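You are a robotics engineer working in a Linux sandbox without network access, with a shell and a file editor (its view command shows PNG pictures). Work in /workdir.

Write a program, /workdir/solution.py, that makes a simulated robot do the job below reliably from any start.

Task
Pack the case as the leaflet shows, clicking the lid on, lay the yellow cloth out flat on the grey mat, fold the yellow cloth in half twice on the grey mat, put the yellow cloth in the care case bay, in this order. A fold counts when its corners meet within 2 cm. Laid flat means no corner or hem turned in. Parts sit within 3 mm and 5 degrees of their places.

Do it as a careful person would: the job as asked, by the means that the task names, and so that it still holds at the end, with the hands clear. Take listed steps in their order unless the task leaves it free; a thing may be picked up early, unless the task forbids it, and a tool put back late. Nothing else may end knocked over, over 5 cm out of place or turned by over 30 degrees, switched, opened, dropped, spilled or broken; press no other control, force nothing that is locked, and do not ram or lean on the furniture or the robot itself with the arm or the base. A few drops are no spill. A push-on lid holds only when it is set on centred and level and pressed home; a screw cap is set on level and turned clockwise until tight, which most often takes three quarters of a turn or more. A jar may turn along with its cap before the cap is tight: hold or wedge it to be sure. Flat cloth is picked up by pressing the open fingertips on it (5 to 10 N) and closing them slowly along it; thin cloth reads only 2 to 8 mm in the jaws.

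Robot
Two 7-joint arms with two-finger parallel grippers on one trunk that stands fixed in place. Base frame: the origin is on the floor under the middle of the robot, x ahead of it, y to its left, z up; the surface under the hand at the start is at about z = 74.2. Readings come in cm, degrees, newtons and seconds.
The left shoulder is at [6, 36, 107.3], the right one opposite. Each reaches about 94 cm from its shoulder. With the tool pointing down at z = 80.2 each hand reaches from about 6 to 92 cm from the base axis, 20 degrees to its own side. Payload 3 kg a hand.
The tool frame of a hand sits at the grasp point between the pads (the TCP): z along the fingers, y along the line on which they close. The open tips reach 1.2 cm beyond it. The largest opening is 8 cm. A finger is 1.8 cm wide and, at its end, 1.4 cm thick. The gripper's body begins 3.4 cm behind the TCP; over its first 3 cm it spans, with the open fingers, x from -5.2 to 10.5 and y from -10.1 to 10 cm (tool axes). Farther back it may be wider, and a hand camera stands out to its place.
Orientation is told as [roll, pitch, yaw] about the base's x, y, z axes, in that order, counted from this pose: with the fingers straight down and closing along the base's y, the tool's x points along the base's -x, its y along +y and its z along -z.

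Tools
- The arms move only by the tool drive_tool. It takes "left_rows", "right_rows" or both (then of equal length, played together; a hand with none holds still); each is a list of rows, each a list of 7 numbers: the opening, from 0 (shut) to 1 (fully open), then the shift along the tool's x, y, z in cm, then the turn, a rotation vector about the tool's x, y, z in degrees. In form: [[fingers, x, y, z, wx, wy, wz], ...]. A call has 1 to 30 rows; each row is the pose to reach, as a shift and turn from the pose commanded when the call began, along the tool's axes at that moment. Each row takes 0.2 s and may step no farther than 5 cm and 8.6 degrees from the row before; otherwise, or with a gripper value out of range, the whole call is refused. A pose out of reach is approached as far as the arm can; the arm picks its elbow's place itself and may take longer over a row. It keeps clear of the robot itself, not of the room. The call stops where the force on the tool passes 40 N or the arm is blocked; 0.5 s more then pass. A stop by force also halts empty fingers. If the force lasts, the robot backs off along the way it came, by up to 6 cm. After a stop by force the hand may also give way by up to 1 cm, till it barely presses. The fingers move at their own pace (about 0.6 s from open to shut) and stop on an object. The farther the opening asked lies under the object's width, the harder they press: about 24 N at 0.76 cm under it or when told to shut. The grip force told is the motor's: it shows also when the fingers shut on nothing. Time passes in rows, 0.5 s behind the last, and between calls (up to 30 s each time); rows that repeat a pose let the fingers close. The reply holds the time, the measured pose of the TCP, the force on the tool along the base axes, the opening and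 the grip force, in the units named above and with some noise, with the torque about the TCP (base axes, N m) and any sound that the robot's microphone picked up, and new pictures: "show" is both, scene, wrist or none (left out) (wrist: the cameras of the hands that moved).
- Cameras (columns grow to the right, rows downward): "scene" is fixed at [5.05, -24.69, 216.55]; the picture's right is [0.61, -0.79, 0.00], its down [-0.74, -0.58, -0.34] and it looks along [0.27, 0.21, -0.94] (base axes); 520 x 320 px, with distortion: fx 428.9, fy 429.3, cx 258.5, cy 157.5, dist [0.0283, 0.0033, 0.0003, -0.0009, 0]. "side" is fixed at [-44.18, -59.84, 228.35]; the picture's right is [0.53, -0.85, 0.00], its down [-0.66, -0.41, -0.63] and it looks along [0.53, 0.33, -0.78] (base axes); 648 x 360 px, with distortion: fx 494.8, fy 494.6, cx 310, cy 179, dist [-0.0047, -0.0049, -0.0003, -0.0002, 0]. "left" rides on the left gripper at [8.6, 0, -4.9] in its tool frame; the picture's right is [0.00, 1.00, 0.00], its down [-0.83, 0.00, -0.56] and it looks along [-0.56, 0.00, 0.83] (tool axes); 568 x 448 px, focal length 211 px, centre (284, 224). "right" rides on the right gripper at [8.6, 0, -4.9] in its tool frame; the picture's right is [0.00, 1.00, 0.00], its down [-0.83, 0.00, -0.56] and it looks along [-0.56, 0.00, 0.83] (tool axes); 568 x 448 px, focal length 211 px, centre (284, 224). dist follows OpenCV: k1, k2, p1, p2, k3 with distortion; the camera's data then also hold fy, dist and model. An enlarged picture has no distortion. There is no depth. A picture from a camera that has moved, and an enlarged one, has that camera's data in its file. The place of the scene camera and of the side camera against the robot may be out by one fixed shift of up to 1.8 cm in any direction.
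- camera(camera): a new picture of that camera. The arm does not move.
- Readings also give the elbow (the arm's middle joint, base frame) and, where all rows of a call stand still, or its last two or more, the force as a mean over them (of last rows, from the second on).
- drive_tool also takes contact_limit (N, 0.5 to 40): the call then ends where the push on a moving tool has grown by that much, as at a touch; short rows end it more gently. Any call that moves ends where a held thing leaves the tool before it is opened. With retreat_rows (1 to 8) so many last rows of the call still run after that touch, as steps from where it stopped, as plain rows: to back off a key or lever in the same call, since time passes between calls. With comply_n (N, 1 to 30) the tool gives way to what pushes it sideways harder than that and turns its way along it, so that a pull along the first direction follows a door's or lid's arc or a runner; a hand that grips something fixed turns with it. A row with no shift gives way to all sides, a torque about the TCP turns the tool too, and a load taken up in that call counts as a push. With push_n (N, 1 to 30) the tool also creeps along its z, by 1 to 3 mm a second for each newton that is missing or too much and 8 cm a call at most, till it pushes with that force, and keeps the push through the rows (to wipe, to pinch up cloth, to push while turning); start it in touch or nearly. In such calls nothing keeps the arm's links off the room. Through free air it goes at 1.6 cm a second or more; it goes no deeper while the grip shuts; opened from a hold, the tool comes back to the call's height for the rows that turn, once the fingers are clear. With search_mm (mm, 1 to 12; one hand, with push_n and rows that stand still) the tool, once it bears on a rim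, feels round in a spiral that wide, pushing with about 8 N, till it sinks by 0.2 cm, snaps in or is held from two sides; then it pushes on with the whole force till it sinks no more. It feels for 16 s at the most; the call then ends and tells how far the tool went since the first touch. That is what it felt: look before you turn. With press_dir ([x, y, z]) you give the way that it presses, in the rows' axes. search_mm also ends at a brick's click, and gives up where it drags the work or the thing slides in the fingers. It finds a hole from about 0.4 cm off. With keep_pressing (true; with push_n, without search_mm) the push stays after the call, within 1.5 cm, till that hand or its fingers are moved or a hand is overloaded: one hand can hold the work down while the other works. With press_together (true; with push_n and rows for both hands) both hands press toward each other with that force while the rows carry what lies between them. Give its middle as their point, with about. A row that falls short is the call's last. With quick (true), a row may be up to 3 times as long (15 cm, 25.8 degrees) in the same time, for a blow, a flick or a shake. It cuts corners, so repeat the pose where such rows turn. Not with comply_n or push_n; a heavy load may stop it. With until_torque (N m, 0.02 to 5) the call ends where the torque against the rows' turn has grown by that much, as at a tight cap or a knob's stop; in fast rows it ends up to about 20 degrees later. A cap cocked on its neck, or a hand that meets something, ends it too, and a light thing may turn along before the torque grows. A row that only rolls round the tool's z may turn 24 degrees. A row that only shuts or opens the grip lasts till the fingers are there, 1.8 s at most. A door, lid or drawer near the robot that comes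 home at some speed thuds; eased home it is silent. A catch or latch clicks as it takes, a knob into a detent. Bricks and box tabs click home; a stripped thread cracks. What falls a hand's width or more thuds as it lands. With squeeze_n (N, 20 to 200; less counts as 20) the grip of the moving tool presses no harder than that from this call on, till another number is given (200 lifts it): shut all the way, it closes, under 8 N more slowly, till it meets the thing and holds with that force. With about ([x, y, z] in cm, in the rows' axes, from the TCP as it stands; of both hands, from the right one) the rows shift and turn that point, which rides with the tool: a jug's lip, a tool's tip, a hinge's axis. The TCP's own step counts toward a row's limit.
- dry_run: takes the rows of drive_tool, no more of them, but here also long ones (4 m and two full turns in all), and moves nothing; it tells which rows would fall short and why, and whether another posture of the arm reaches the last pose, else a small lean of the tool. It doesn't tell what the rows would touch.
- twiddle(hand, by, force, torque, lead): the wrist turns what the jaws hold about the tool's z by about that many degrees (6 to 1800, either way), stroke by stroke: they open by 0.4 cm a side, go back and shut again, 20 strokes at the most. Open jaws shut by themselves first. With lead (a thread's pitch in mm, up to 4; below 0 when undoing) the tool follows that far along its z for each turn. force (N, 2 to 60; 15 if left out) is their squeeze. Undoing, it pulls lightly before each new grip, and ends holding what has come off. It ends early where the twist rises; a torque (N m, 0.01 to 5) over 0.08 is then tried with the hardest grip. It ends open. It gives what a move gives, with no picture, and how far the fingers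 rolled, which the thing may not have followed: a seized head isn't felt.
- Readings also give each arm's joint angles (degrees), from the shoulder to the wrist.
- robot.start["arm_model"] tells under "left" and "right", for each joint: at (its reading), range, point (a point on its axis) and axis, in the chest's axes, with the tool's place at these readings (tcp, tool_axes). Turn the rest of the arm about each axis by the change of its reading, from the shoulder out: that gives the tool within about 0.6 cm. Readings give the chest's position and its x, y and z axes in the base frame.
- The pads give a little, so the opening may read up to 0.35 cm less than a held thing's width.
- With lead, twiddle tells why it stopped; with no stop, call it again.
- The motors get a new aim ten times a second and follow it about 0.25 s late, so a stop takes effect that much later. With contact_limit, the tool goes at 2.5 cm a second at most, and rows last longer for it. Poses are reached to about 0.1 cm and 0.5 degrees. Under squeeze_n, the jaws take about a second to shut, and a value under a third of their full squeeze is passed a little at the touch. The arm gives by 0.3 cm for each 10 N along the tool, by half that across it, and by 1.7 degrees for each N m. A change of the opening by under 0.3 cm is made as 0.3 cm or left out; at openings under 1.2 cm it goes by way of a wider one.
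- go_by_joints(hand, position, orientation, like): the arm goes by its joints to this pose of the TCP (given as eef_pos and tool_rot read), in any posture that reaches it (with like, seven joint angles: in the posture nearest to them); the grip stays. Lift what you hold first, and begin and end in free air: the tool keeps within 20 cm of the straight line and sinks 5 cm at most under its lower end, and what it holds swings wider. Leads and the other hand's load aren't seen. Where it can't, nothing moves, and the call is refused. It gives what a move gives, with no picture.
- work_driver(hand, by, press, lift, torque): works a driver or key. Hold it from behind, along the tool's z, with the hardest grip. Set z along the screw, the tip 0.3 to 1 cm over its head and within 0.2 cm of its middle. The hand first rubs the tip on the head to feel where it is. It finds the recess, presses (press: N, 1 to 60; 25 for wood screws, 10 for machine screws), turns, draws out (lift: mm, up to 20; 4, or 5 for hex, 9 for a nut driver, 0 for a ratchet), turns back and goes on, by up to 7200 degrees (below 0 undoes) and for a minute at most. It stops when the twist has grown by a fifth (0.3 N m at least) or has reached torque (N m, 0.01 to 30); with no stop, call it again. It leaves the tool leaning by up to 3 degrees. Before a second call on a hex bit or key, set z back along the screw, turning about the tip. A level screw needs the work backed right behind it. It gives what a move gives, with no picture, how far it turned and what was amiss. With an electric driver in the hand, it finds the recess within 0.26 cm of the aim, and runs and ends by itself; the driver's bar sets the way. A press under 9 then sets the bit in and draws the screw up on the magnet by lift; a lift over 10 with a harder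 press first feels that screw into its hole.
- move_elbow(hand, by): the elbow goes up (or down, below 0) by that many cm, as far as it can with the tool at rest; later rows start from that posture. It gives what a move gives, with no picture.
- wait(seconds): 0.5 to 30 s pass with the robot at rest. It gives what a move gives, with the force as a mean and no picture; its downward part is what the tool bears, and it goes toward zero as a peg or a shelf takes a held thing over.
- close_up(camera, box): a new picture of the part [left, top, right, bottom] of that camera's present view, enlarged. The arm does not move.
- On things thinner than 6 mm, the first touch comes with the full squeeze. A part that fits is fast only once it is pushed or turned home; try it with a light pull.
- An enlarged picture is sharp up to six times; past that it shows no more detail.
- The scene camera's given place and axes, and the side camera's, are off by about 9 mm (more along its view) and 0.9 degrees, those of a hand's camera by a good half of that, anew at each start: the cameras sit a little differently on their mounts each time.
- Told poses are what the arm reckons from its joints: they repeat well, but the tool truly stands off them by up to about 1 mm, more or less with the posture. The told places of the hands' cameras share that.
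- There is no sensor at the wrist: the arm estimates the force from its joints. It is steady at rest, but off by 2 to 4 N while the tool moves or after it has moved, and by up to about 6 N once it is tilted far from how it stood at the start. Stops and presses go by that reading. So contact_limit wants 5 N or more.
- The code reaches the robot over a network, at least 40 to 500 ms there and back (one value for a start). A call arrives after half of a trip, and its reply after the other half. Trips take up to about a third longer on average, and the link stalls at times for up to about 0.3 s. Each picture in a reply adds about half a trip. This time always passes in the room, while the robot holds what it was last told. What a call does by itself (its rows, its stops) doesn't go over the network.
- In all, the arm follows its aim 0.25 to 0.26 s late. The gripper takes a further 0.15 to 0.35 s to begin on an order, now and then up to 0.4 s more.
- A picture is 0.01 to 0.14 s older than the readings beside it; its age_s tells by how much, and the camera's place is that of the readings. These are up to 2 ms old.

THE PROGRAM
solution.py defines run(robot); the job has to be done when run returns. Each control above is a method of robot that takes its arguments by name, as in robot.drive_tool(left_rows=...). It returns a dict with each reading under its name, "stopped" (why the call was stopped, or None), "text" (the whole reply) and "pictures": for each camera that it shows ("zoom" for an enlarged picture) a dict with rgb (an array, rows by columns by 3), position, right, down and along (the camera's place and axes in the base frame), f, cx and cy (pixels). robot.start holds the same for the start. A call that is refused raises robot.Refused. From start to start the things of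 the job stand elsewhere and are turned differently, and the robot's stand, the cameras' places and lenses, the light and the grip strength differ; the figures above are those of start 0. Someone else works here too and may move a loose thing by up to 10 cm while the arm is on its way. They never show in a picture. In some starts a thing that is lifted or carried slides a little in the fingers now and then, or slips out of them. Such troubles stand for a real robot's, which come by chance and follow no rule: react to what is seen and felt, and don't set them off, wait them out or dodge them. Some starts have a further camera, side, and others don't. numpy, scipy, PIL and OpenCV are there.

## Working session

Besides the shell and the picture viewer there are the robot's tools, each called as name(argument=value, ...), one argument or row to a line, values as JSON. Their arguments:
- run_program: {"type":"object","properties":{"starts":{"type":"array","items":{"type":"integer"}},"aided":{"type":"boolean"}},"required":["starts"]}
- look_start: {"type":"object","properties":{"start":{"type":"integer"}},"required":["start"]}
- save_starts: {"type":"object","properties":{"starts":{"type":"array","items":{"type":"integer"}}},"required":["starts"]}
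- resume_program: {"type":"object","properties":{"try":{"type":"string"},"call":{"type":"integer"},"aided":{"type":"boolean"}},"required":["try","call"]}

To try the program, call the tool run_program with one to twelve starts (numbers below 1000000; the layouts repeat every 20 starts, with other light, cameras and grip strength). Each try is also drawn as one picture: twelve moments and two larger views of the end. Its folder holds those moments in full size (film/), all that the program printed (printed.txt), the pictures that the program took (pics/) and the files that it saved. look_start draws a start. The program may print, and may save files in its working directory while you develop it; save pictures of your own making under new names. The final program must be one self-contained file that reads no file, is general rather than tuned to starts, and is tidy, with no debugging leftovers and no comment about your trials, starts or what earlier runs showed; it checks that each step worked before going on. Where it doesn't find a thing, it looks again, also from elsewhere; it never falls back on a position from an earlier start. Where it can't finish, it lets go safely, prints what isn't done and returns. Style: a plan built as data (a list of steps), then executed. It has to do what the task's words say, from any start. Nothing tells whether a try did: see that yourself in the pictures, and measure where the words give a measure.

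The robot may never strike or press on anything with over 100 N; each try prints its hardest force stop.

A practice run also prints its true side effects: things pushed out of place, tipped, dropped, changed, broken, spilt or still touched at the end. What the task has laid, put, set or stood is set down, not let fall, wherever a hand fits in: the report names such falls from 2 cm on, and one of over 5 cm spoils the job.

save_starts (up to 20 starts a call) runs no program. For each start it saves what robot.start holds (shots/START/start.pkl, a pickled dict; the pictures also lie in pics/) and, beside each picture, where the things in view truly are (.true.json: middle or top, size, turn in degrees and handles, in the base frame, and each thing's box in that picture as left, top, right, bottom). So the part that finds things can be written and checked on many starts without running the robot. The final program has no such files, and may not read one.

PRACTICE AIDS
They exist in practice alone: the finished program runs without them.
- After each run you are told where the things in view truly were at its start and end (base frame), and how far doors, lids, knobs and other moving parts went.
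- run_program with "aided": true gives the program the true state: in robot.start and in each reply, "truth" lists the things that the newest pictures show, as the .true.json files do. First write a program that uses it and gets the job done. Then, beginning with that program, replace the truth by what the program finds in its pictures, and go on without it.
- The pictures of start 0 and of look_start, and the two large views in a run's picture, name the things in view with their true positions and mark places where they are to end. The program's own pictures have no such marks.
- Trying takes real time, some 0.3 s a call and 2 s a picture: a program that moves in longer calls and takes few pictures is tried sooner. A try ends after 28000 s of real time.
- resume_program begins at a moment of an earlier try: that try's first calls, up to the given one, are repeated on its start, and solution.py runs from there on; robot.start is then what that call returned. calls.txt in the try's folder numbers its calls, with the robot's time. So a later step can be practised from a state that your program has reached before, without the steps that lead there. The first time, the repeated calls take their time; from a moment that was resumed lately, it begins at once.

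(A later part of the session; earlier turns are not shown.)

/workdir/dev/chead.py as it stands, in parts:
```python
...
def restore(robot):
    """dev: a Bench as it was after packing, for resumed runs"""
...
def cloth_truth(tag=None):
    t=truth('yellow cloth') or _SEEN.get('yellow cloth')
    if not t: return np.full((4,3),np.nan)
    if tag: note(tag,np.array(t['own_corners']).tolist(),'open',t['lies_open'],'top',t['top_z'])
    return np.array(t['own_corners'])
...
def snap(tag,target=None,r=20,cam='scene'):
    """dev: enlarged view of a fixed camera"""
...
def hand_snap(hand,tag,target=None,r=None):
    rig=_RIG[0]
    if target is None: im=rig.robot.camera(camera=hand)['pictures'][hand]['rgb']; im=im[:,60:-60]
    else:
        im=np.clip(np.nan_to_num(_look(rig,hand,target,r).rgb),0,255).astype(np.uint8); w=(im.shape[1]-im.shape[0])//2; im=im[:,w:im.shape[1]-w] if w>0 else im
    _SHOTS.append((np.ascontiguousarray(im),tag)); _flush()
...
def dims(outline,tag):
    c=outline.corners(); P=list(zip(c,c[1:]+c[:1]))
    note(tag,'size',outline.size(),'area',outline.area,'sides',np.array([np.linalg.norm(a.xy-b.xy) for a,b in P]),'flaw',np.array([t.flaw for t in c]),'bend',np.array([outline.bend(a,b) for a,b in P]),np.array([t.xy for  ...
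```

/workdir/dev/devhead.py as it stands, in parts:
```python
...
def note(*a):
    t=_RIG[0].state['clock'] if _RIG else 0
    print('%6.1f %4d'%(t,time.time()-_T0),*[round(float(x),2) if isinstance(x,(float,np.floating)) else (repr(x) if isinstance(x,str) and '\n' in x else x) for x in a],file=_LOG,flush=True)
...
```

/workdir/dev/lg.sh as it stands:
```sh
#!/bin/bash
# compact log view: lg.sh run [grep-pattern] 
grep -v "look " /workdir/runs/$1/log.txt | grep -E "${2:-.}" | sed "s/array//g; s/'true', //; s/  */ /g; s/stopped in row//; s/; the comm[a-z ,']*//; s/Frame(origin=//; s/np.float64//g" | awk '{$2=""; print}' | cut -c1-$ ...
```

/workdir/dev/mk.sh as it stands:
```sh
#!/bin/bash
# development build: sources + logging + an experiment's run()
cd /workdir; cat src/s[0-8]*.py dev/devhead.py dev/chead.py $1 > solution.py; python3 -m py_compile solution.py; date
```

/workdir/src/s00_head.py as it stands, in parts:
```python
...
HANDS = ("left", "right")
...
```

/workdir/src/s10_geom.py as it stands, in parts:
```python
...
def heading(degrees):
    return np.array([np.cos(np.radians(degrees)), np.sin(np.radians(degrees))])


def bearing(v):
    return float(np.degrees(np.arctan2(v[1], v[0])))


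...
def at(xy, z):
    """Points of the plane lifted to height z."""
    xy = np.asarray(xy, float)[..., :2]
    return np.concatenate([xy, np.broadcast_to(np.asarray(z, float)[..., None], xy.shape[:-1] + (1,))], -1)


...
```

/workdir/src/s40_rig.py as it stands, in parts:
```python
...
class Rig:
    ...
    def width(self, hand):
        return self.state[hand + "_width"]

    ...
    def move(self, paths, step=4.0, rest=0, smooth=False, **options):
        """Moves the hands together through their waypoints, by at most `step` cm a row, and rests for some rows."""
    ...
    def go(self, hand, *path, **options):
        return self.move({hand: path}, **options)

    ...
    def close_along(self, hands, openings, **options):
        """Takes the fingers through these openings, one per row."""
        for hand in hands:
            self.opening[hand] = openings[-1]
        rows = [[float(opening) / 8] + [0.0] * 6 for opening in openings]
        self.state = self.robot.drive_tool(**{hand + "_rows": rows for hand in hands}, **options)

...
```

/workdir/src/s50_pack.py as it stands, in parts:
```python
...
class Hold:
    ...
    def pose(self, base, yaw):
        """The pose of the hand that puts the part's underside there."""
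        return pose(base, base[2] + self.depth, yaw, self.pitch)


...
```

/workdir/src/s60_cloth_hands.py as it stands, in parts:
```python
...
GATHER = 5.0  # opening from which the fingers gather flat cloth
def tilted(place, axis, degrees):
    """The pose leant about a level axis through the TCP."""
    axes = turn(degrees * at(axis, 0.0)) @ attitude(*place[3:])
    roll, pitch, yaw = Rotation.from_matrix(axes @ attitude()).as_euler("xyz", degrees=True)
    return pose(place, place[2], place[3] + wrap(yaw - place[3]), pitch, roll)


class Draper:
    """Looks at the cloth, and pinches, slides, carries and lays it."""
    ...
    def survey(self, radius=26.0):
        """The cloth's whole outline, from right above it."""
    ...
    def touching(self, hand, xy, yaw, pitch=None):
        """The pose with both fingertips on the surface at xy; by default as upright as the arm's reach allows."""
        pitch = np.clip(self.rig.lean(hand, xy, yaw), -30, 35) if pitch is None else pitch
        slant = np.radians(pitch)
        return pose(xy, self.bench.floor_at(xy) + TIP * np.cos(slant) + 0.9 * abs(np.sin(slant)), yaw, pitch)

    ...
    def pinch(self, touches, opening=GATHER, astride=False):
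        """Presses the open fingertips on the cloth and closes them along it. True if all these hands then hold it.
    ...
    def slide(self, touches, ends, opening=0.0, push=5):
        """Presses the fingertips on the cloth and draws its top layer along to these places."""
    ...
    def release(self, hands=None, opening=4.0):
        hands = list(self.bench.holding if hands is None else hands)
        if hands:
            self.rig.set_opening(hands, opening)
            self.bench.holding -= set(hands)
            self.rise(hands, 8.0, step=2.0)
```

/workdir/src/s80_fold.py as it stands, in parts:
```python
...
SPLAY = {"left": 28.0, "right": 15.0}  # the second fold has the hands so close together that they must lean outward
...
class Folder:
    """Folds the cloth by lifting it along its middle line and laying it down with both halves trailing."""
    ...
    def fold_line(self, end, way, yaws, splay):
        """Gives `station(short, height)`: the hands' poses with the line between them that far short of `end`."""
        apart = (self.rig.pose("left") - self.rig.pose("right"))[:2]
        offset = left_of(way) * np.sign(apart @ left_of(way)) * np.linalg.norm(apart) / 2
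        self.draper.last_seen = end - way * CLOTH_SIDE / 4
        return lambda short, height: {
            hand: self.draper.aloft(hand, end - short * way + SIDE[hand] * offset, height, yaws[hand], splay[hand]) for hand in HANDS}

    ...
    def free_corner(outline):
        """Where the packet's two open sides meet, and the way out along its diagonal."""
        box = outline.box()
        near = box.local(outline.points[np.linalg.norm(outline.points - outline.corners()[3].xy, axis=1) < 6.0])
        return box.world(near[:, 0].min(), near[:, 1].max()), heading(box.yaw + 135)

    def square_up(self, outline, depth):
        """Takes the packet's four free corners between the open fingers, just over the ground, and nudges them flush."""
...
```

View /workdir/runs/078_start9/shots.png

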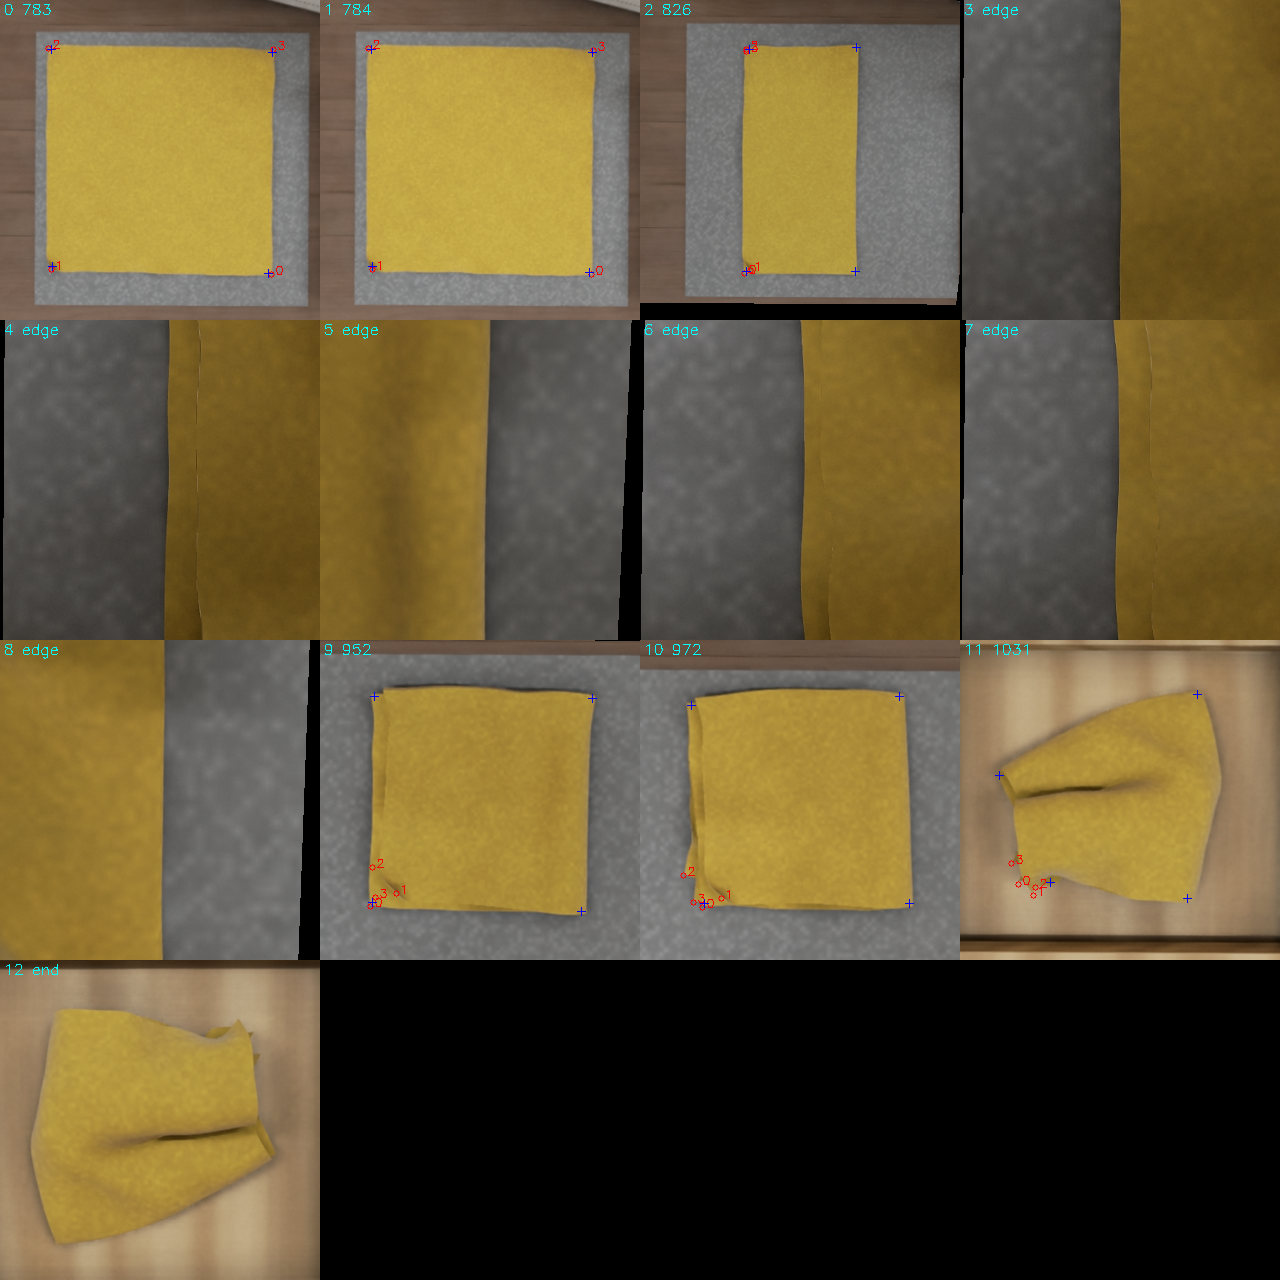

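```bash
cd /workdir && wc -l runs/077_start9/calls.txt; sed -n '365,372p' runs/077_start9/calls.txt | cut -c1-150; tail -32 runs/077_start9/calls.txt | cut -c1-150; for r in 070 071 072 073 074 075 076; do echo == $r; dev/lg.sh ${r}_start9 'LAID|PACKET \[' 170; done
```

```text
443 runs/077_start9/calls.txt
365 779.5 s drive_tool
366 782.1 s drive_tool
367 782.2 s close_up
368 782.3 s camera
369 783.4 s drive_tool
370 783.5 s close_up
371 787.1 s drive_tool
372 791.3 s drive_tool
412 871.5 s drive_tool
413 875.5 s drive_tool
414 875.6 s close_up
415 879.5 s drive_tool
416 883.7 s drive_tool
417 886.4 s go_by_joints
418 889.4 s drive_tool
419 891.4 s drive_tool
420 893.1 s drive_tool
421 894.7 s drive_tool
422 899.2 s drive_tool
423 900.8 s drive_tool
424 902.0 s drive_tool
425 903.0 s drive_tool
426 903.0 s close_up
427 905.0 s drive_tool
428 905.0 s close_up
429 907.0 s drive_tool
430 907.1 s close_up
431 908.4 s drive_tool
432 910.6 s drive_tool
433 912.8 s drive_tool
434 912.9 s camera
435 913.1 s camera
436 917.7 s drive_tool
437 917.8 s camera
438 918.0 s camera
439 921.1 s drive_tool
440 922.5 s drive_tool
441 926.7 s drive_tool
442 930.5 s drive_tool
443 930.5 s close_up
== 070
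870.2  LAID arc6 [[51.4,1.6,0.3],[52.4,-0.4,1.9],[53.9,1.8,0.1],[52.0,1.7,0.3]] 0.24 3.3 {01:2.7,02:2.5,12:3.2,03:0.6,13:2.7,23:1.9}
880.4  LAID arc9 [[51.4,1.5,0.5],[52.5,-0.5,1.8],[53.4,1.5,0.1],[51.3,1.2,0.4]] 0.24 3.3 {01:2.6,02:2.0,12:2.8,03:0.3,13:2.5,23:2.1}
890.2  LAID arc6 roll-20 [[52.1,1.1,0.4],[53.2,-0.8,1.8],[54.1,0.9,0.1],[52.0,0.5,0.2]] 0.23 3.9 {01:2.6,02:2.0,12:2.6,03:0.6,13:2.4,23:2.1}
898.4  LAID old [[51.3,0.8,0.2],[52.3,-0.8,1.8],[53.4,0.8,0.1],[51.8,0.1,0.2]] 0.24 3.5 {01:2.5,02:2.1,12:2.6,03:0.9,13:1.9,23:1.7}
906.5  LAID arc6 fast [[51.2,1.1,0.3],[52.6,-0.6,1.9],[53.3,1.2,0.1],[51.0,0.5,0.3]] 0.24 3.4 {01:2.7,02:2.1,12:2.6,03:0.6,13:2.5,23:2.4}
916.3  LAID arc6 low [[51.1,0.9,0.4],[52.8,-0.9,2.0],[53.3,1.4,0.1],[51.0,0.6,0.3]] 0.24 3.1 {01:2.9,02:2.3,12:3.0,03:0.3,13:2.9,23:2.4}
926.2  LAID arc6 [[51.1,0.9,0.4],[53.1,-0.8,2.0],[53.7,1.6,0.1],[51.2,0.6,0.3]] 0.23 3.5 {01:3.1,02:2.7,12:3.1,03:0.3,13:2.9,23:2.7}
937.0  PACKET [[51.1,1.0,0.4],[53.0,-0.8,2.0],[53.7,1.6,0.1],[51.2,0.7,0.3]] 0.26 2.5 {01:3.1,02:2.7,12:3.1,03:0.3,13:2.9,23:2.7}
== 071
== 072
868.5  LAID arc6 [[45.6,-12.3,0.1],[52.0,-0.8,1.5],[51.9,1.2,0.1],[48.9,-10.8,0.1]] 0.3 4.9 {12:2.4,03:3.6}
878.7  LAID arc6 roll20 [[45.6,-15.1,0.1],[52.3,-0.5,1.5],[52.8,1.9,0.2],[51.5,-13.2,0.1]] 0.32 4.0 {12:2.8}
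888.5  LAID arc6 [[47.1,-16.9,1.0],[52.9,-0.1,1.6],[52.8,2.0,0.4],[50.6,-13.8,0.1]] 0.3 3.6 {12:2.4,03:4.8}
899.7  PACKET [[46.8,-16.9,1.2],[52.9,-0.1,1.5],[52.8,2.1,0.2],[50.6,-13.9,0.1]] 0.33 4.0 {12:2.6,03:5.0}
== 073
872.2  LAID arc6 [[51.3,1.2,0.1],[52.3,-0.7,1.8],[53.3,0.6,0.1],[51.3,0.0,0.1]] 0.25 3.5 {01:2.7,02:2.1,12:2.4,03:1.2,13:2.1,23:2.1}
882.4  LAID arc6 roll20 [[50.9,1.1,0.3],[52.0,-0.7,1.9],[52.9,0.7,0.1],[50.9,0.2,0.2]] 0.24 4.0 {01:2.6,02:2.0,12:2.5,03:0.9,13:2.2,23:2.1}
892.2  LAID arc6 [[51.4,1.0,0.1],[52.5,-0.7,1.8],[53.3,0.4,0.1],[51.4,0.0,0.1]] 0.25 3.6 {01:2.6,02:2.0,12:2.2,03:1.0,13:2.1,23:1.9}
903.5  PACKET [[51.4,0.8,0.2],[52.4,-0.9,1.9],[53.2,0.4,0.1],[51.4,-0.2,0.2]] 0.25 3.2 {01:2.6,02:1.8,12:2.4,03:1.0,13:2.1,23:1.9}
== 074
889.9  PACKET [[37.6,2.3,0.1],[38.5,1.8,1.4],[33.0,3.7,3.1],[39.8,1.4,4.0]] 0.24 4.2 {01:1.7,02:5.7,03:4.6,13:2.9}
== 075
== 076
887.6  LAID arc6 [[51.3,1.7,0.3],[52.2,-0.1,1.8],[53.2,1.4,0.1],[51.6,1.2,0.2]] 0.24 3.3 {01:2.5,02:1.9,12:2.5,03:0.6,13:2.1,23:1.6}
897.4  LAID arc3 [[51.4,1.6,0.4],[52.4,-0.3,1.9],[53.1,1.5,0.1],[51.8,1.3,0.3]] 0.24 3.3 {01:2.6,02:1.7,12:2.6,03:0.5,13:2.3,23:1.3}
909.1  PACKET [[51.5,1.6,0.4],[52.5,-0.2,1.9],[53.2,1.5,0.1],[51.9,1.3,0.4]] 0.26 2.0 {01:2.5,02:1.7,12:2.6,03:0.5,13:2.2,23:1.3}
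```

```bash
cd /workdir && cat > dev/lay.py <<'EOF'
TRY='066_start9'
class Lay:
    def __init__(s,robot):
        s.bench=bench=restore(robot); s.dr=Draper(bench); s.f=Folder(s.dr); s.rig=bench.rig
        x,y=bench.mat.origin; s.end=np.array([min(x+13,65),y+3])
        s.st0=s.f.fold_line(s.end,heading(0),{'left':-90,'right':90},SPLAY)
    def st(s,short,h,roll=0.): return {k:tilted(p,(0,1),roll) for k,p in s.st0(short,h).items()}
    def path(s,P,step=2.,tag=None):
        Q=[s.st(*p) for p in P]; r=s.rig.move({h:[q[h] for q in Q] for h in HANDS},step=step,smooth=True,rest=2)
        if tag: s.log(tag)
        return r
    def log(s,tag):
        C=cloth_truth()-[0,0,74.2]; d=C-C[0]
        note('%-22s'%tag,'c0',C[0].round(1),'dx',d[1:,0].round(1),'dy',d[1:,1].round(1),'z',C[1:,2].round(1),'max %.1f xy %.1f'%tuple(max(np.linalg.norm((a-b)[:n]) for a in C for b in C) for n in (3,2)),[s.rig.width(h) for h in HANDS])
    def arc(s,tow,low=2.4,roll=0.,L=14.2,A=(0,15,30,45,60,75,90)):
        return [(L*(1-np.sin(np.radians(a)))+tow*(1-a/90),low+(L-low)*np.cos(np.radians(a)),roll*a/90) for a in A]
    def up(s,short=17.2):
        s.path([(6,11),(short,18.2)],3.)
EOF
cat > dev/c7.py <<'EOF'
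def run(robot):
    L=Lay(robot); dr,f,rig,bench=L.dr,L.f,L.rig,L.bench
    L.log('hung')
    for k,p in enumerate(L.arc(3)): L.path([p],tag='arc %.1f %.1f'%p[:2])
    snap('laid',at(L.end,75),10); hand_snap('left','laid'); hand_snap('right','laid')
    L.path([(0,4.5),(-1,6,45)],tag='raise roll45')
    L.path([(-1,8,60)],tag='raise roll60')
    L.path([(0,5,40),(0,3,25)],tag='lower roll25')
    L.up(); L.log('hung'); L.path(L.arc(5,8,60),tag='h8 roll60'); hand_snap('left','h8 r60')
    L.path([(-1,6,45)],tag=' h6 roll45'); L.path([(-2,3,25)],tag=' h3 roll25')
    L.up(14.2); L.path(L.arc(0),tag='tow0'); L.path([(3,2.4)],tag=' back3'); L.path([(-1,2.4)],tag=' fwd4')
    L.up(); L.path(L.arc(3,4.5),tag='low4.5'); L.path([(-2,4.5)],tag=' tow2'); L.path([(-2,3.4)],tag=' h3.4'); L.path([(-2,2.4)],tag=' h2.4'); L.path([(-2,1.6)],tag=' h1.6')
    L.up(); L.path(L.arc(3),tag='arc3')
    rig.close_along(HANDS,[0.9]*3); L.log('loose'); L.path([(-3,2.4)],1.,tag='topple'); dr.release(); L.log('released')
    dr.last_seen=L.end-[7,0]; o=dr.survey(14); dims(o,'PACKET')
    c=o.centre+[-2,3]
    dr.slide({'left':dr.touching('left',c,0.)},{'left':c+[1.5,0]},GATHER); L.log('top dragged')
    o=dr.survey(14); f.square_up(o,2.4); L.log('squared'); o=dr.survey(14)
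EOF
cat dev/lay.py dev/c7.py > dev/tmp.py; dev/mk.sh dev/tmp.py
```

```text
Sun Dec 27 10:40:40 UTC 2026
```

resume_program(
  try="077_start9",
  call=433,
  aided=true,
)

```text
start 9: the program ran to its end; ended at 1043 s after 58 calls; force stops 0; side effects: none; picture: runs/079_start9/film.png
truly, at the start (base frame, cm): polish bottle middle [40.4, 23.8, 78.4], turned 100.0 degrees; wax tin middle [47.0, 28.5, 75.8], turned -73.0 degrees; rouge stick middle [34.4, 29.4, 77.0], turned -168.0 degrees; wax brush middle [43.3, 14.0, 77.8], turned 32.0 degrees; red lid middle [34.7, 15.5, 74.6], turned -28.0 degrees; yellow cloth middle [60.4, 25.2, 75.9], its own corners [[56.3, 37.2, 74.6], [55.5, 27.4, 74.9], [69.6, 20.4, 74.1], [68.9, 21.9, 74.1]], 23% lying open; grey mat top [51.0, -8.5, 74.2], turned -90.0 degrees; care case bay top [44.1, -41.0, 74.6], turned -90.0 degrees; leaflet middle [79.9, -34.2, 87.3], turned -104.0 degrees; pine care case middle [48.0, -41.0, 75.7], turned -90.0 degrees
truly, at the end (base frame, cm): polish bottle middle [58.0, -32.4, 78.9], turned 100.0 degrees; wax tin middle [58.1, -38.9, 76.4], turned 67.0 degrees; rouge stick middle [58.0, -45.0, 77.6], turned -169.0 degrees; wax brush middle [58.0, -49.9, 78.4], turned 31.0 degrees; red lid middle [58.1, -38.9, 77.9], turned -48.0 degrees; yellow cloth middle [61.8, -5.5, 74.9], its own corners [[54.3, 1.7, 74.4], [55.4, 1.2, 75.4], [55.0, -0.3, 74.3], [54.8, -0.1, 74.7]], 25% lying open; grey mat top [51.0, -8.5, 74.2], turned -90.0 degrees; care case bay top [44.1, -41.0, 74.6], turned -90.0 degrees; leaflet middle [82.3, -34.7, 87.3], turned -109.0 degrees
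```

```bash
cd /workdir && dev/lg.sh 079_start9 . 200
```

```text
912.8  restored 066_start9 ([51.12, -8.55]), yaw=0.0)
912.8  hung c0 [45.9 1.9 3.7] dx [-0.9 2. 1.3] dy [-1.2 -1.4 -0.4] z [4.3 4.2 3.9] max 2.9 xy 2.9 [0.42, 0.22]
914.9  arc 17.2 14.2 c0 [45. 1.5 0.3] dx [0.1 3.4 2. ] dy [-0.9 -1.1 -0.2] z [0.5 0.3 0.1] max 3.6 xy 3.6 [0.42, 0.22]
917.1  arc 13.0 13.8 c0 [47.2 2. 0.1] dx [-0.6 2.5 0.3] dy [-1.3 -1.3 -0.8] z [0.6 0.1 0.3] max 3.1 xy 3.1 [0.42, 0.22]
919.3  arc 9.1 12.6 c0 [49.2 2.3 0.1] dx [-0.5 2.3 0.2] dy [-1.3 -1.3 -1. ] z [0.8 0.1 0.2] max 2.9 xy 2.8 [0.42, 0.22]
921.3  arc 5.7 10.7 c0 [50.4 2.4 0.1] dx [-0.2 1.8 0.2] dy [-1.3 -1.6 -1. ] z [0.9 0.1 0.1] max 2.4 xy 2.4 [0.42, 0.22]
923.2  arc 2.9 8.3 c0 [51.3 2.4 0.1] dx [-0.1 1.5 0. ] dy [-1.5 -1.6 -1. ] z [0.9 0.1 0.1] max 2.2 xy 2.2 [0.42, 0.22]
925.2  arc 1.0 5.5 c0 [51.5 2.2 0.1] dx [0. 1.4 0. ] dy [-1.5 -1.4 -0.9] z [0.9 0.1 0.1] max 2.0 xy 2.0 [0.42, 0.22]
927.2  arc 0.0 2.4 c0 [51.5 1.9 0.2] dx [0.1 1.4 0.1] dy [-1.5 -1.2 -0.8] z [0.9 0.1 0.2] max 1.8 xy 1.8 [0.43, 0.23]
931.1  raise roll45 c0 [52.5 2.1 0.2] dx [0.4 1.3 0. ] dy [-1.3 -1.4 -1. ] z [1.2 0.1 0.2] max 1.9 xy 1.9 [0.41, 0.22]
933.2  STOP left hand out of reach, approached as far as the arm can row 5 (row 5: the arm is stretched; short by 0.5 cm and 3.0 degrees)
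933.2  raise roll60 c0 [53.2 2.2 0.1] dx [0.5 1.3 0. ] dy [-1.2 -1.5 -1. ] z [1.2 0.1 0.1] max 2.0 xy 2.0 [0.4, 0.22]
935.8  lower roll25 c0 [52.9 2. 0.1] dx [0.3 1.6 0.2] dy [-1.1 -1.3 -0.8] z [1.1 0.1 0.1] max 2.1 xy 2.1 [0.41, 0.2]
939.2  hung c0 [46. 1.7 3.5] dx [-1. 1.1 0.8] dy [-1.3 -1.9 -1.3] z [4.3 4. 3.5] max 2.3 xy 2.2 [0.38, 0.2]
944.0  h8 roll60 c0 [53.2 2. 0.2] dx [0.7 1.1 0. ] dy [-1. -1.8 -1.3] z [1.2 0.1 0.3] max 2.1 xy 2.1 [0.38, 0.2]
946.3  h6 roll45 c0 [53.2 2. 0.1] dx [0.7 1.1 0. ] dy [-1. -1.8 -1.3] z [1.3 0.1 0.3] max 2.1 xy 2.1 [0.38, 0.2]
948.7  h3 roll25 c0 [53. 1.4 0.1] dx [0.8 1.2 0.2] dy [-1. -1.3 -1.3] z [1.1 0.1 0.2] max 1.8 xy 1.8 [0.38, 0.22]
956.1  tow0 c0 [52. 1.8 0.1] dx [0.5 2.7 0.8] dy [-1.1 -1.5 -2.1] z [1.1 0.1 0.2] max 3.1 xy 3.1 [0.4, 0.2]
958.1  back3 c0 [50.7 1.6 0.1] dx [0.4 3. 1. ] dy [-1.1 -1.5 -2.2] z [1.1 0.1 0.2] max 3.4 xy 3.4 [0.4, 0.2]
960.3  fwd4 c0 [52.2 1.8 0.1] dx [0.4 2.9 1.4] dy [-0.9 -1.3 -2. ] z [1.1 0.1 0.3] max 3.2 xy 3.2 [0.38, 0.24]
967.9  low4.5 c0 [52.2 2.2 0.1] dx [0.2 2.2 1. ] dy [-1.5 -2. -2. ] z [1. 0.1 0.3] max 3.0 xy 3.0 [0.38, 0.22]
969.8  tow2 c0 [53.8 1.8 0.1] dx [0.3 2.2 1. ] dy [-1.3 -1.9 -1.9] z [1.1 0.1 0.3] max 2.9 xy 2.9 [0.38, 0.22]
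971.6  h3.4 c0 [53.8 1.8 0.1] dx [0.2 2.1 1. ] dy [-1.4 -1.9 -1.9] z [1. 0.1 0.3] max 2.8 xy 2.8 [0.38, 0.2]
973.4  h2.4 c0 [53.8 1.8 0.1] dx [0.2 2.2 1.2] dy [-1.3 -1.9 -1.8] z [1.1 0.1 0.3] max 2.9 xy 2.9 [0.38, 0.2]
975.2  h1.6 c0 [53.8 1.8 0.1] dx [0.1 2.5 1.7] dy [-1.3 -1.7 -1.7] z [1. 0.1 0.3] max 3.0 xy 3.0 [0.41, 0.22]
983.0  arc3 c0 [51.1 1.7 0.1] dx [0.4 3.2 2.3] dy [-1.3 -1.3 -1.2] z [1. 0.1 0.2] max 3.5 xy 3.5 [0.38, 0.2]
985.0  loose c0 [51.1 1.7 0.1] dx [0.3 3.2 2.4] dy [-1.3 -1.3 -1.2] z [1. 0.1 0.2] max 3.5 xy 3.5 [0.88, 0.82]
987.4  topple c0 [53.6 1.7 0.1] dx [0.3 1.4 0.9] dy [-1.2 -1.9 -1.8] z [1. 0.1 0.2] max 2.4 xy 2.4 [0.88, 0.82]
990.3  released c0 [53.6 1.7 0.1] dx [0.3 1.4 0.9] dy [-1.1 -1.9 -1.8] z [1.1 0.1 0.3] max 2.4 xy 2.4 [3.98, 4.01]
998.1  PACKET size [15.2 15.2] area 221.26 sides [14.37 13.59 14.49 14.43] flaw [0.48 1.07 0.45 0.28] bend [0.91 0.42 0.3 0.42] [[54.1, -12.8], [68.5, -12.0], [68.4, 1.6], [54.0, 1.6]]
998.1  PACKET [[53.6,1.7,0.1],[53.9,0.6,1.1],[55.0,-0.2,0.1],[54.5,-0.1,0.3]] 0.26 3.5 {01:1.5,02:2.4,12:1.7,03:2.0,13:1.2,23:0.5}
1011.9  press ('l', ([59.21, -2.55, 0. , 0. ]), ([0.04, 0.01, 0.34]), (4.0))
1014.5  top dragged c0 [54.1 1.9 0.1] dx [1.1 0.9 0.5] dy [-1.2 -2.1 -1.9] z [1.1 0.1 0.3] max 2.3 xy 2.3 [4.98, 4.01]
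1037.2  squared [[54.3,1.7,0.2],[55.4,1.2,1.2],[55.0,-0.3,0.1],[54.8,-0.1,0.5]] 0.25 3.4 {01:1.6,02:2.1,12:1.9,03:1.9,13:1.6,23:0.5}
1037.2  squared c0 [54.3 1.7 0.2] dx [1.1 0.7 0.5] dy [-0.5 -2. -1.8] z [1.2 0.1 0.5] max 2.1 xy 2.1 [4.98, 4.01]
```

View /workdir/runs/079_start9/shots.png

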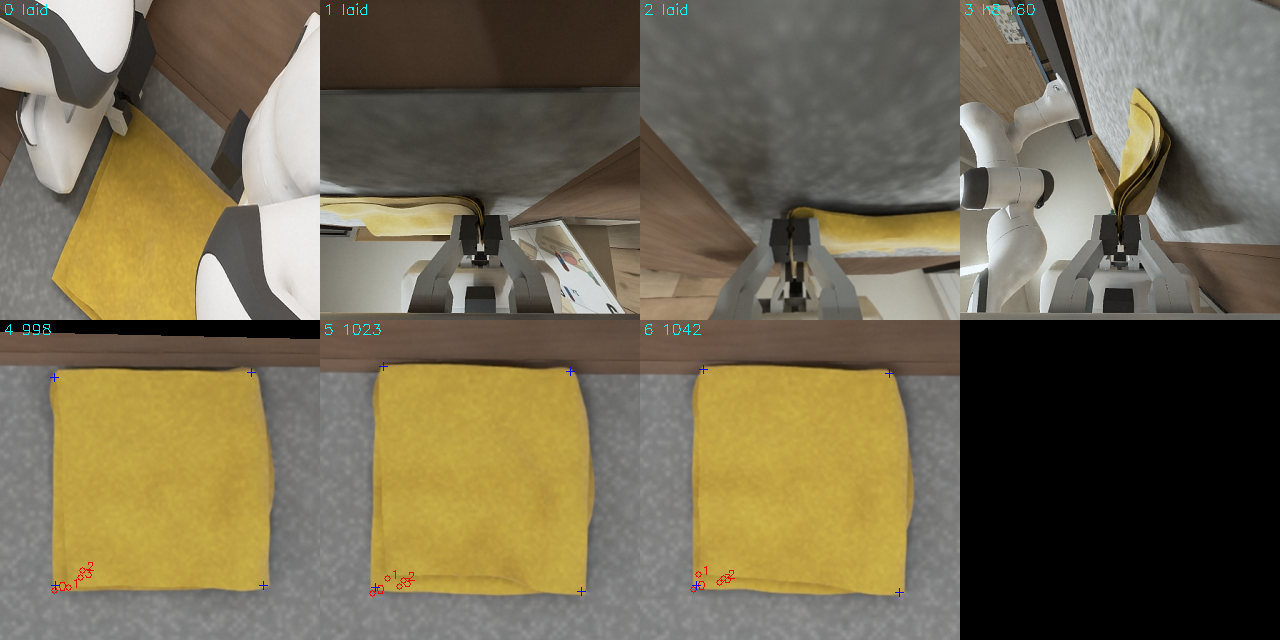

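```bash
cd /workdir && cat > dev/c7.py <<'EOF'
def run(robot):
    L=Lay(robot); dr,f,rig,bench=L.dr,L.f,L.rig,L.bench
    L.end[0]-=2; L.st0=f.fold_line(L.end,heading(0),{'left':-90,'right':90},SPLAY)
    L.path([(17.2,18.2)]); L.path(L.arc(3),tag='arc3')
    rig.close_along(HANDS,[0.9]*3); L.log('loose')
    for d in (0.7,1.4,2.1): L.path([(-d,2.4)],1.,tag='topple %.1f'%d)
    hand_snap('left','toppled')
    dr.release(); L.log('released')
    dr.last_seen=L.end-[7,0]; o=dr.survey(14); dims(o,'PACKET')
    f.square_up(o,2.4); L.log('squared'); o=dr.survey(14)
    corner,outward=f.free_corner(o); depth=2.5
    dr.pinch({"right": dr.touching("right", corner - depth * outward, bearing(outward))}, 2 * depth + 2.4, True); L.log('straddled')
    snap('straddled',at(o.centre,75),12); hand_snap('right','straddled')
    p=rig.pose('right'); rig.go('right',p+np.r_[2*outward,4,0,0,0],p+np.r_[8*outward,4,0,0,0],p+np.r_[10*outward,0,0,0,0],step=1.5,rest=1); L.log('dragged')
    snap('dragged',at(o.centre+10*outward,75),12)
    rig.close_along(['right'],np.linspace(.8,3,5)); L.log('opened'); dr.release(opening=3.); L.log('released')
    dr.last_seen=o.centre+10*outward; o=dr.survey(14); dims(o,'DRAGGED')
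EOF
cat dev/lay.py dev/c7.py > dev/tmp.py; dev/mk.sh dev/tmp.py
```

```text
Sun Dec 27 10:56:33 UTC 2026
```

resume_program(
  try="077_start9",
  call=433,
  aided=true,
)

```text
start 9: the program ran to its end; ended at 998 s after 43 calls; force stops 0; side effects: none; picture: runs/080_start9/film.png
truly, at the start (base frame, cm): polish bottle middle [40.4, 23.8, 78.4], turned 100.0 degrees; wax tin middle [47.0, 28.5, 75.8], turned -73.0 degrees; rouge stick middle [34.4, 29.4, 77.0], turned -168.0 degrees; wax brush middle [43.3, 14.0, 77.8], turned 32.0 degrees; red lid middle [34.7, 15.5, 74.6], turned -28.0 degrees; yellow cloth middle [60.4, 25.2, 75.9], its own corners [[56.3, 37.2, 74.6], [55.5, 27.4, 74.9], [69.6, 20.4, 74.1], [68.9, 21.9, 74.1]], 23% lying open; grey mat top [51.0, -8.5, 74.2], turned -90.0 degrees; care case bay top [44.1, -41.0, 74.6], turned -90.0 degrees; leaflet middle [79.9, -34.2, 87.3], turned -104.0 degrees; pine care case middle [48.0, -41.0, 75.7], turned -90.0 degrees
truly, at the end (base frame, cm): polish bottle middle [58.0, -32.4, 78.9], turned 100.0 degrees; wax tin middle [58.1, -38.9, 76.4], turned 67.0 degrees; rouge stick middle [58.0, -45.0, 77.6], turned -169.0 degrees; wax brush middle [58.0, -49.9, 78.4], turned 31.0 degrees; red lid middle [58.1, -38.9, 77.9], turned -48.0 degrees; yellow cloth middle [51.0, 0.9, 75.0], its own corners [[44.3, 9.1, 76.3], [45.0, 8.4, 77.5], [46.4, 6.8, 74.3], [44.4, 7.0, 74.3]], 26% lying open; grey mat top [51.0, -8.5, 74.2], turned -90.0 degrees; care case bay top [44.1, -41.0, 74.6], turned -90.0 degrees
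```

```bash
cd /workdir && dev/lg.sh 080_start9 . 200
```

```text
912.8  restored 066_start9 ([51.12, -8.55]), yaw=0.0)
919.3  arc3 c0 [49.4 1.8 0.2] dx [0.1 1.6 0.2] dy [-1.4 -1. -0.6] z [1. 0.1 0.1] max 1.9 xy 1.9 [0.43, 0.23]
921.8  loose c0 [49.4 1.9 0.2] dx [0.1 1.6 0.2] dy [-1.4 -1.1 -0.7] z [1.1 0.1 0.1] max 1.9 xy 1.9 [0.86, 0.85]
923.6  topple 0.7 c0 [49.4 1.9 0.2] dx [0.1 1.6 0.2] dy [-1.4 -1.1 -0.7] z [1.1 0.1 0.1] max 1.9 xy 1.9 [0.86, 0.85]
925.4  topple 1.4 c0 [50.2 2.5 0.3] dx [0.1 0.9 0.1] dy [-1.3 -1.6 -0.8] z [1.1 0.1 0.2] max 1.8 xy 1.8 [0.86, 0.85]
927.2  topple 2.1 c0 [50.9 3. 0.3] dx [0. 0.8 0. ] dy [-1.4 -1.7 -0.8] z [1.1 0.1 0.2] max 1.9 xy 1.9 [0.86, 0.85]
930.1  released c0 [50.9 3. 0.3] dx [0. 0.8 0. ] dy [-1.4 -1.7 -0.8] z [1.2 0.1 0.3] max 1.9 xy 1.9 [3.96, 4.06]
938.1  PACKET size [15.42 14.79] area 220.0 sides [14.7 13.18 14.59 14.34] flaw [0.54 0.96 0.32 0.23] bend [0.88 0.45 0.27 0.29] [[49.8, -11.6], [64.5, -11.5], [65.6, 1.6], [51.1, 2.7]]
938.1  PACKET [[50.9,3.0,0.3],[50.9,1.6,1.2],[51.7,1.3,0.1],[50.9,2.2,0.3]] 0.26 2.7 {01:1.7,02:1.9,12:1.4,03:0.8,13:1.1,23:1.2}
951.1  squared [[51.0,2.2,0.3],[51.0,1.5,1.3],[51.9,1.0,0.1],[51.2,1.5,0.3]] 0.26 2.6 {01:1.2,02:1.5,12:1.6,03:0.7,13:1.0,23:0.9}
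951.1  squared c0 [51. 2.2 0.3] dx [0. 0.9 0.2] dy [-0.7 -1.2 -0.7] z [1.3 0.1 0.3] max 1.6 xy 1.5 [3.96, 3.95]
967.0  press ('r', ([ 52.5 , 0.44, 132.33, -0. ]), ([0.01, 0.01, 0. ]), (3.6))
984.6  pinch [('right', 0.37)]
984.6  pinched [[51.2,1.8,2.4],[51.7,1.5,4.1],[52.2,0.7,0.0],[52.1,0.8,0.8]] 0.23 4.4 {01:1.8,02:2.8,12:4.2,03:2.1,13:3.4,23:0.8}
984.6  straddled c0 [51.2 1.8 2.4] dx [0.5 1. 0.9] dy [-0.3 -1.1 -1. ] z [4.1 0. 0.8] max 4.2 xy 1.5 [3.96, 0.37]
987.8  dragged c0 [44.5 9.2 2.4] dx [0.5 2. 0.9] dy [-0.3 -2.4 -1. ] z [4.2 0.1 0.8] max 4.8 xy 3.1 [3.96, 0.37]
989.8  opened c0 [44.6 9.3 2.2] dx [ 0.8 1.9 -0.2] dy [-1.1 -2.5 -2.3] z [4.3 0.1 0.1] max 4.6 xy 3.1 [3.96, 3.05]
992.1  released c0 [44.3 9.1 2.1] dx [0.7 2.1 0.1] dy [-0.7 -2.3 -2.1] z [3.4 0.1 0.1] max 3.9 xy 3.1 [3.96, 3.05]
997.7  DRAGGED size [15.72 15.15] area 217.23 sides [14.74 13.63 15.16 13.68] flaw [0.37 0.9 1.93 1.84] bend [0.87 0.68 1.16 0.65] [[42.7, -4.5], [57.3, -6.9], [59.2, 6.6], [44.2, 9.1]]
997.7  DRAGGED [[44.3,9.1,2.1],[45.0,8.4,3.3],[46.4,6.8,0.1],[44.4,7.0,0.1]] 0.26 3.3 {01:1.6,02:3.7,12:3.8,03:2.9,13:3.5,23:2.0}
```

View /workdir/runs/080_start9/shots.png

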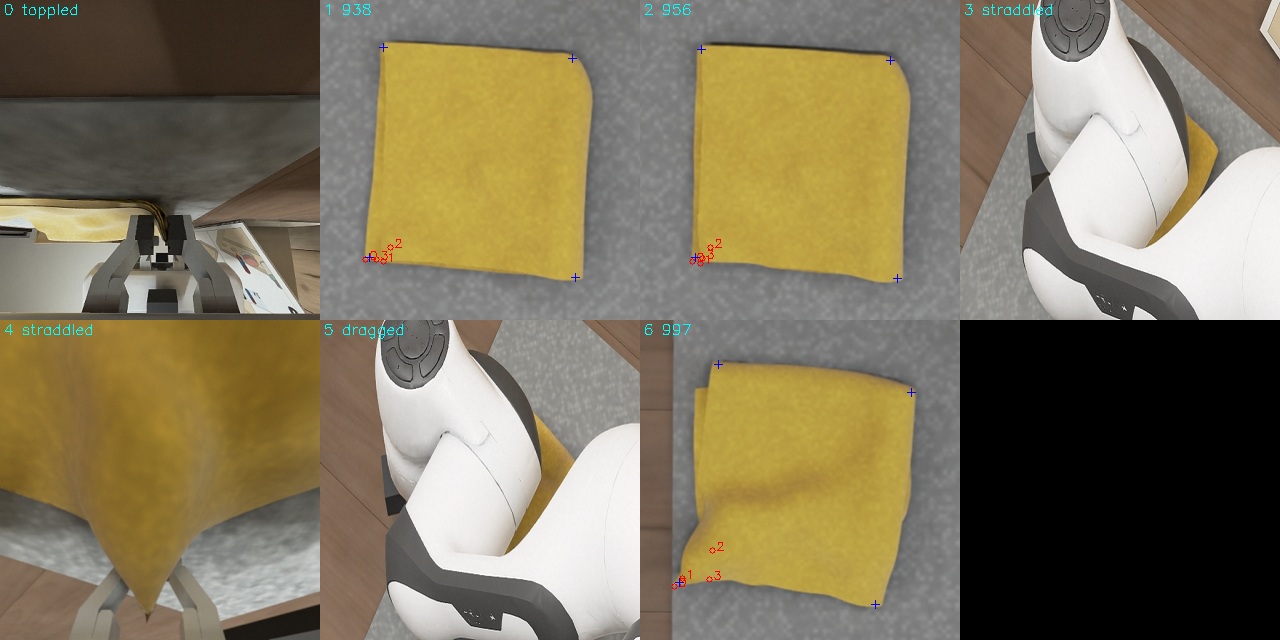

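```bash
cd /workdir && for r in $(ls runs | awk -F_ '$1>=48 && $1<=68 && $1!=66'); do n=$(grep -c . runs/$r/log.txt 2>/dev/null); t=$(sed -n '/^def run/,$p' runs/$r/solution.py | grep -ciE 'stow|spine|edge'); echo -n "$r:$n:$t "; done; echo; grep -l -iE "spine|edge pinch|edgepinch" runs/0[456]*/log.txt
```

```text
048_start0:21:0 049_start0:21:0 050_start0:16:0 051_start0:55:2 052_start0:249:0 053_start0:14:2 054_start0:6:0 055_start0:6:0 056_start0:24:2 057_start0:24:2 058_start0:12:2 059_start0:12:2 060_start0:12:2 061_start0:12:2 062_start0:15:2 063_start0:11:2 064_start0:16:0 065_start0:12:0 067_start9:40:0 068_start9:33:0 
runs/043_start0/log.txt
```

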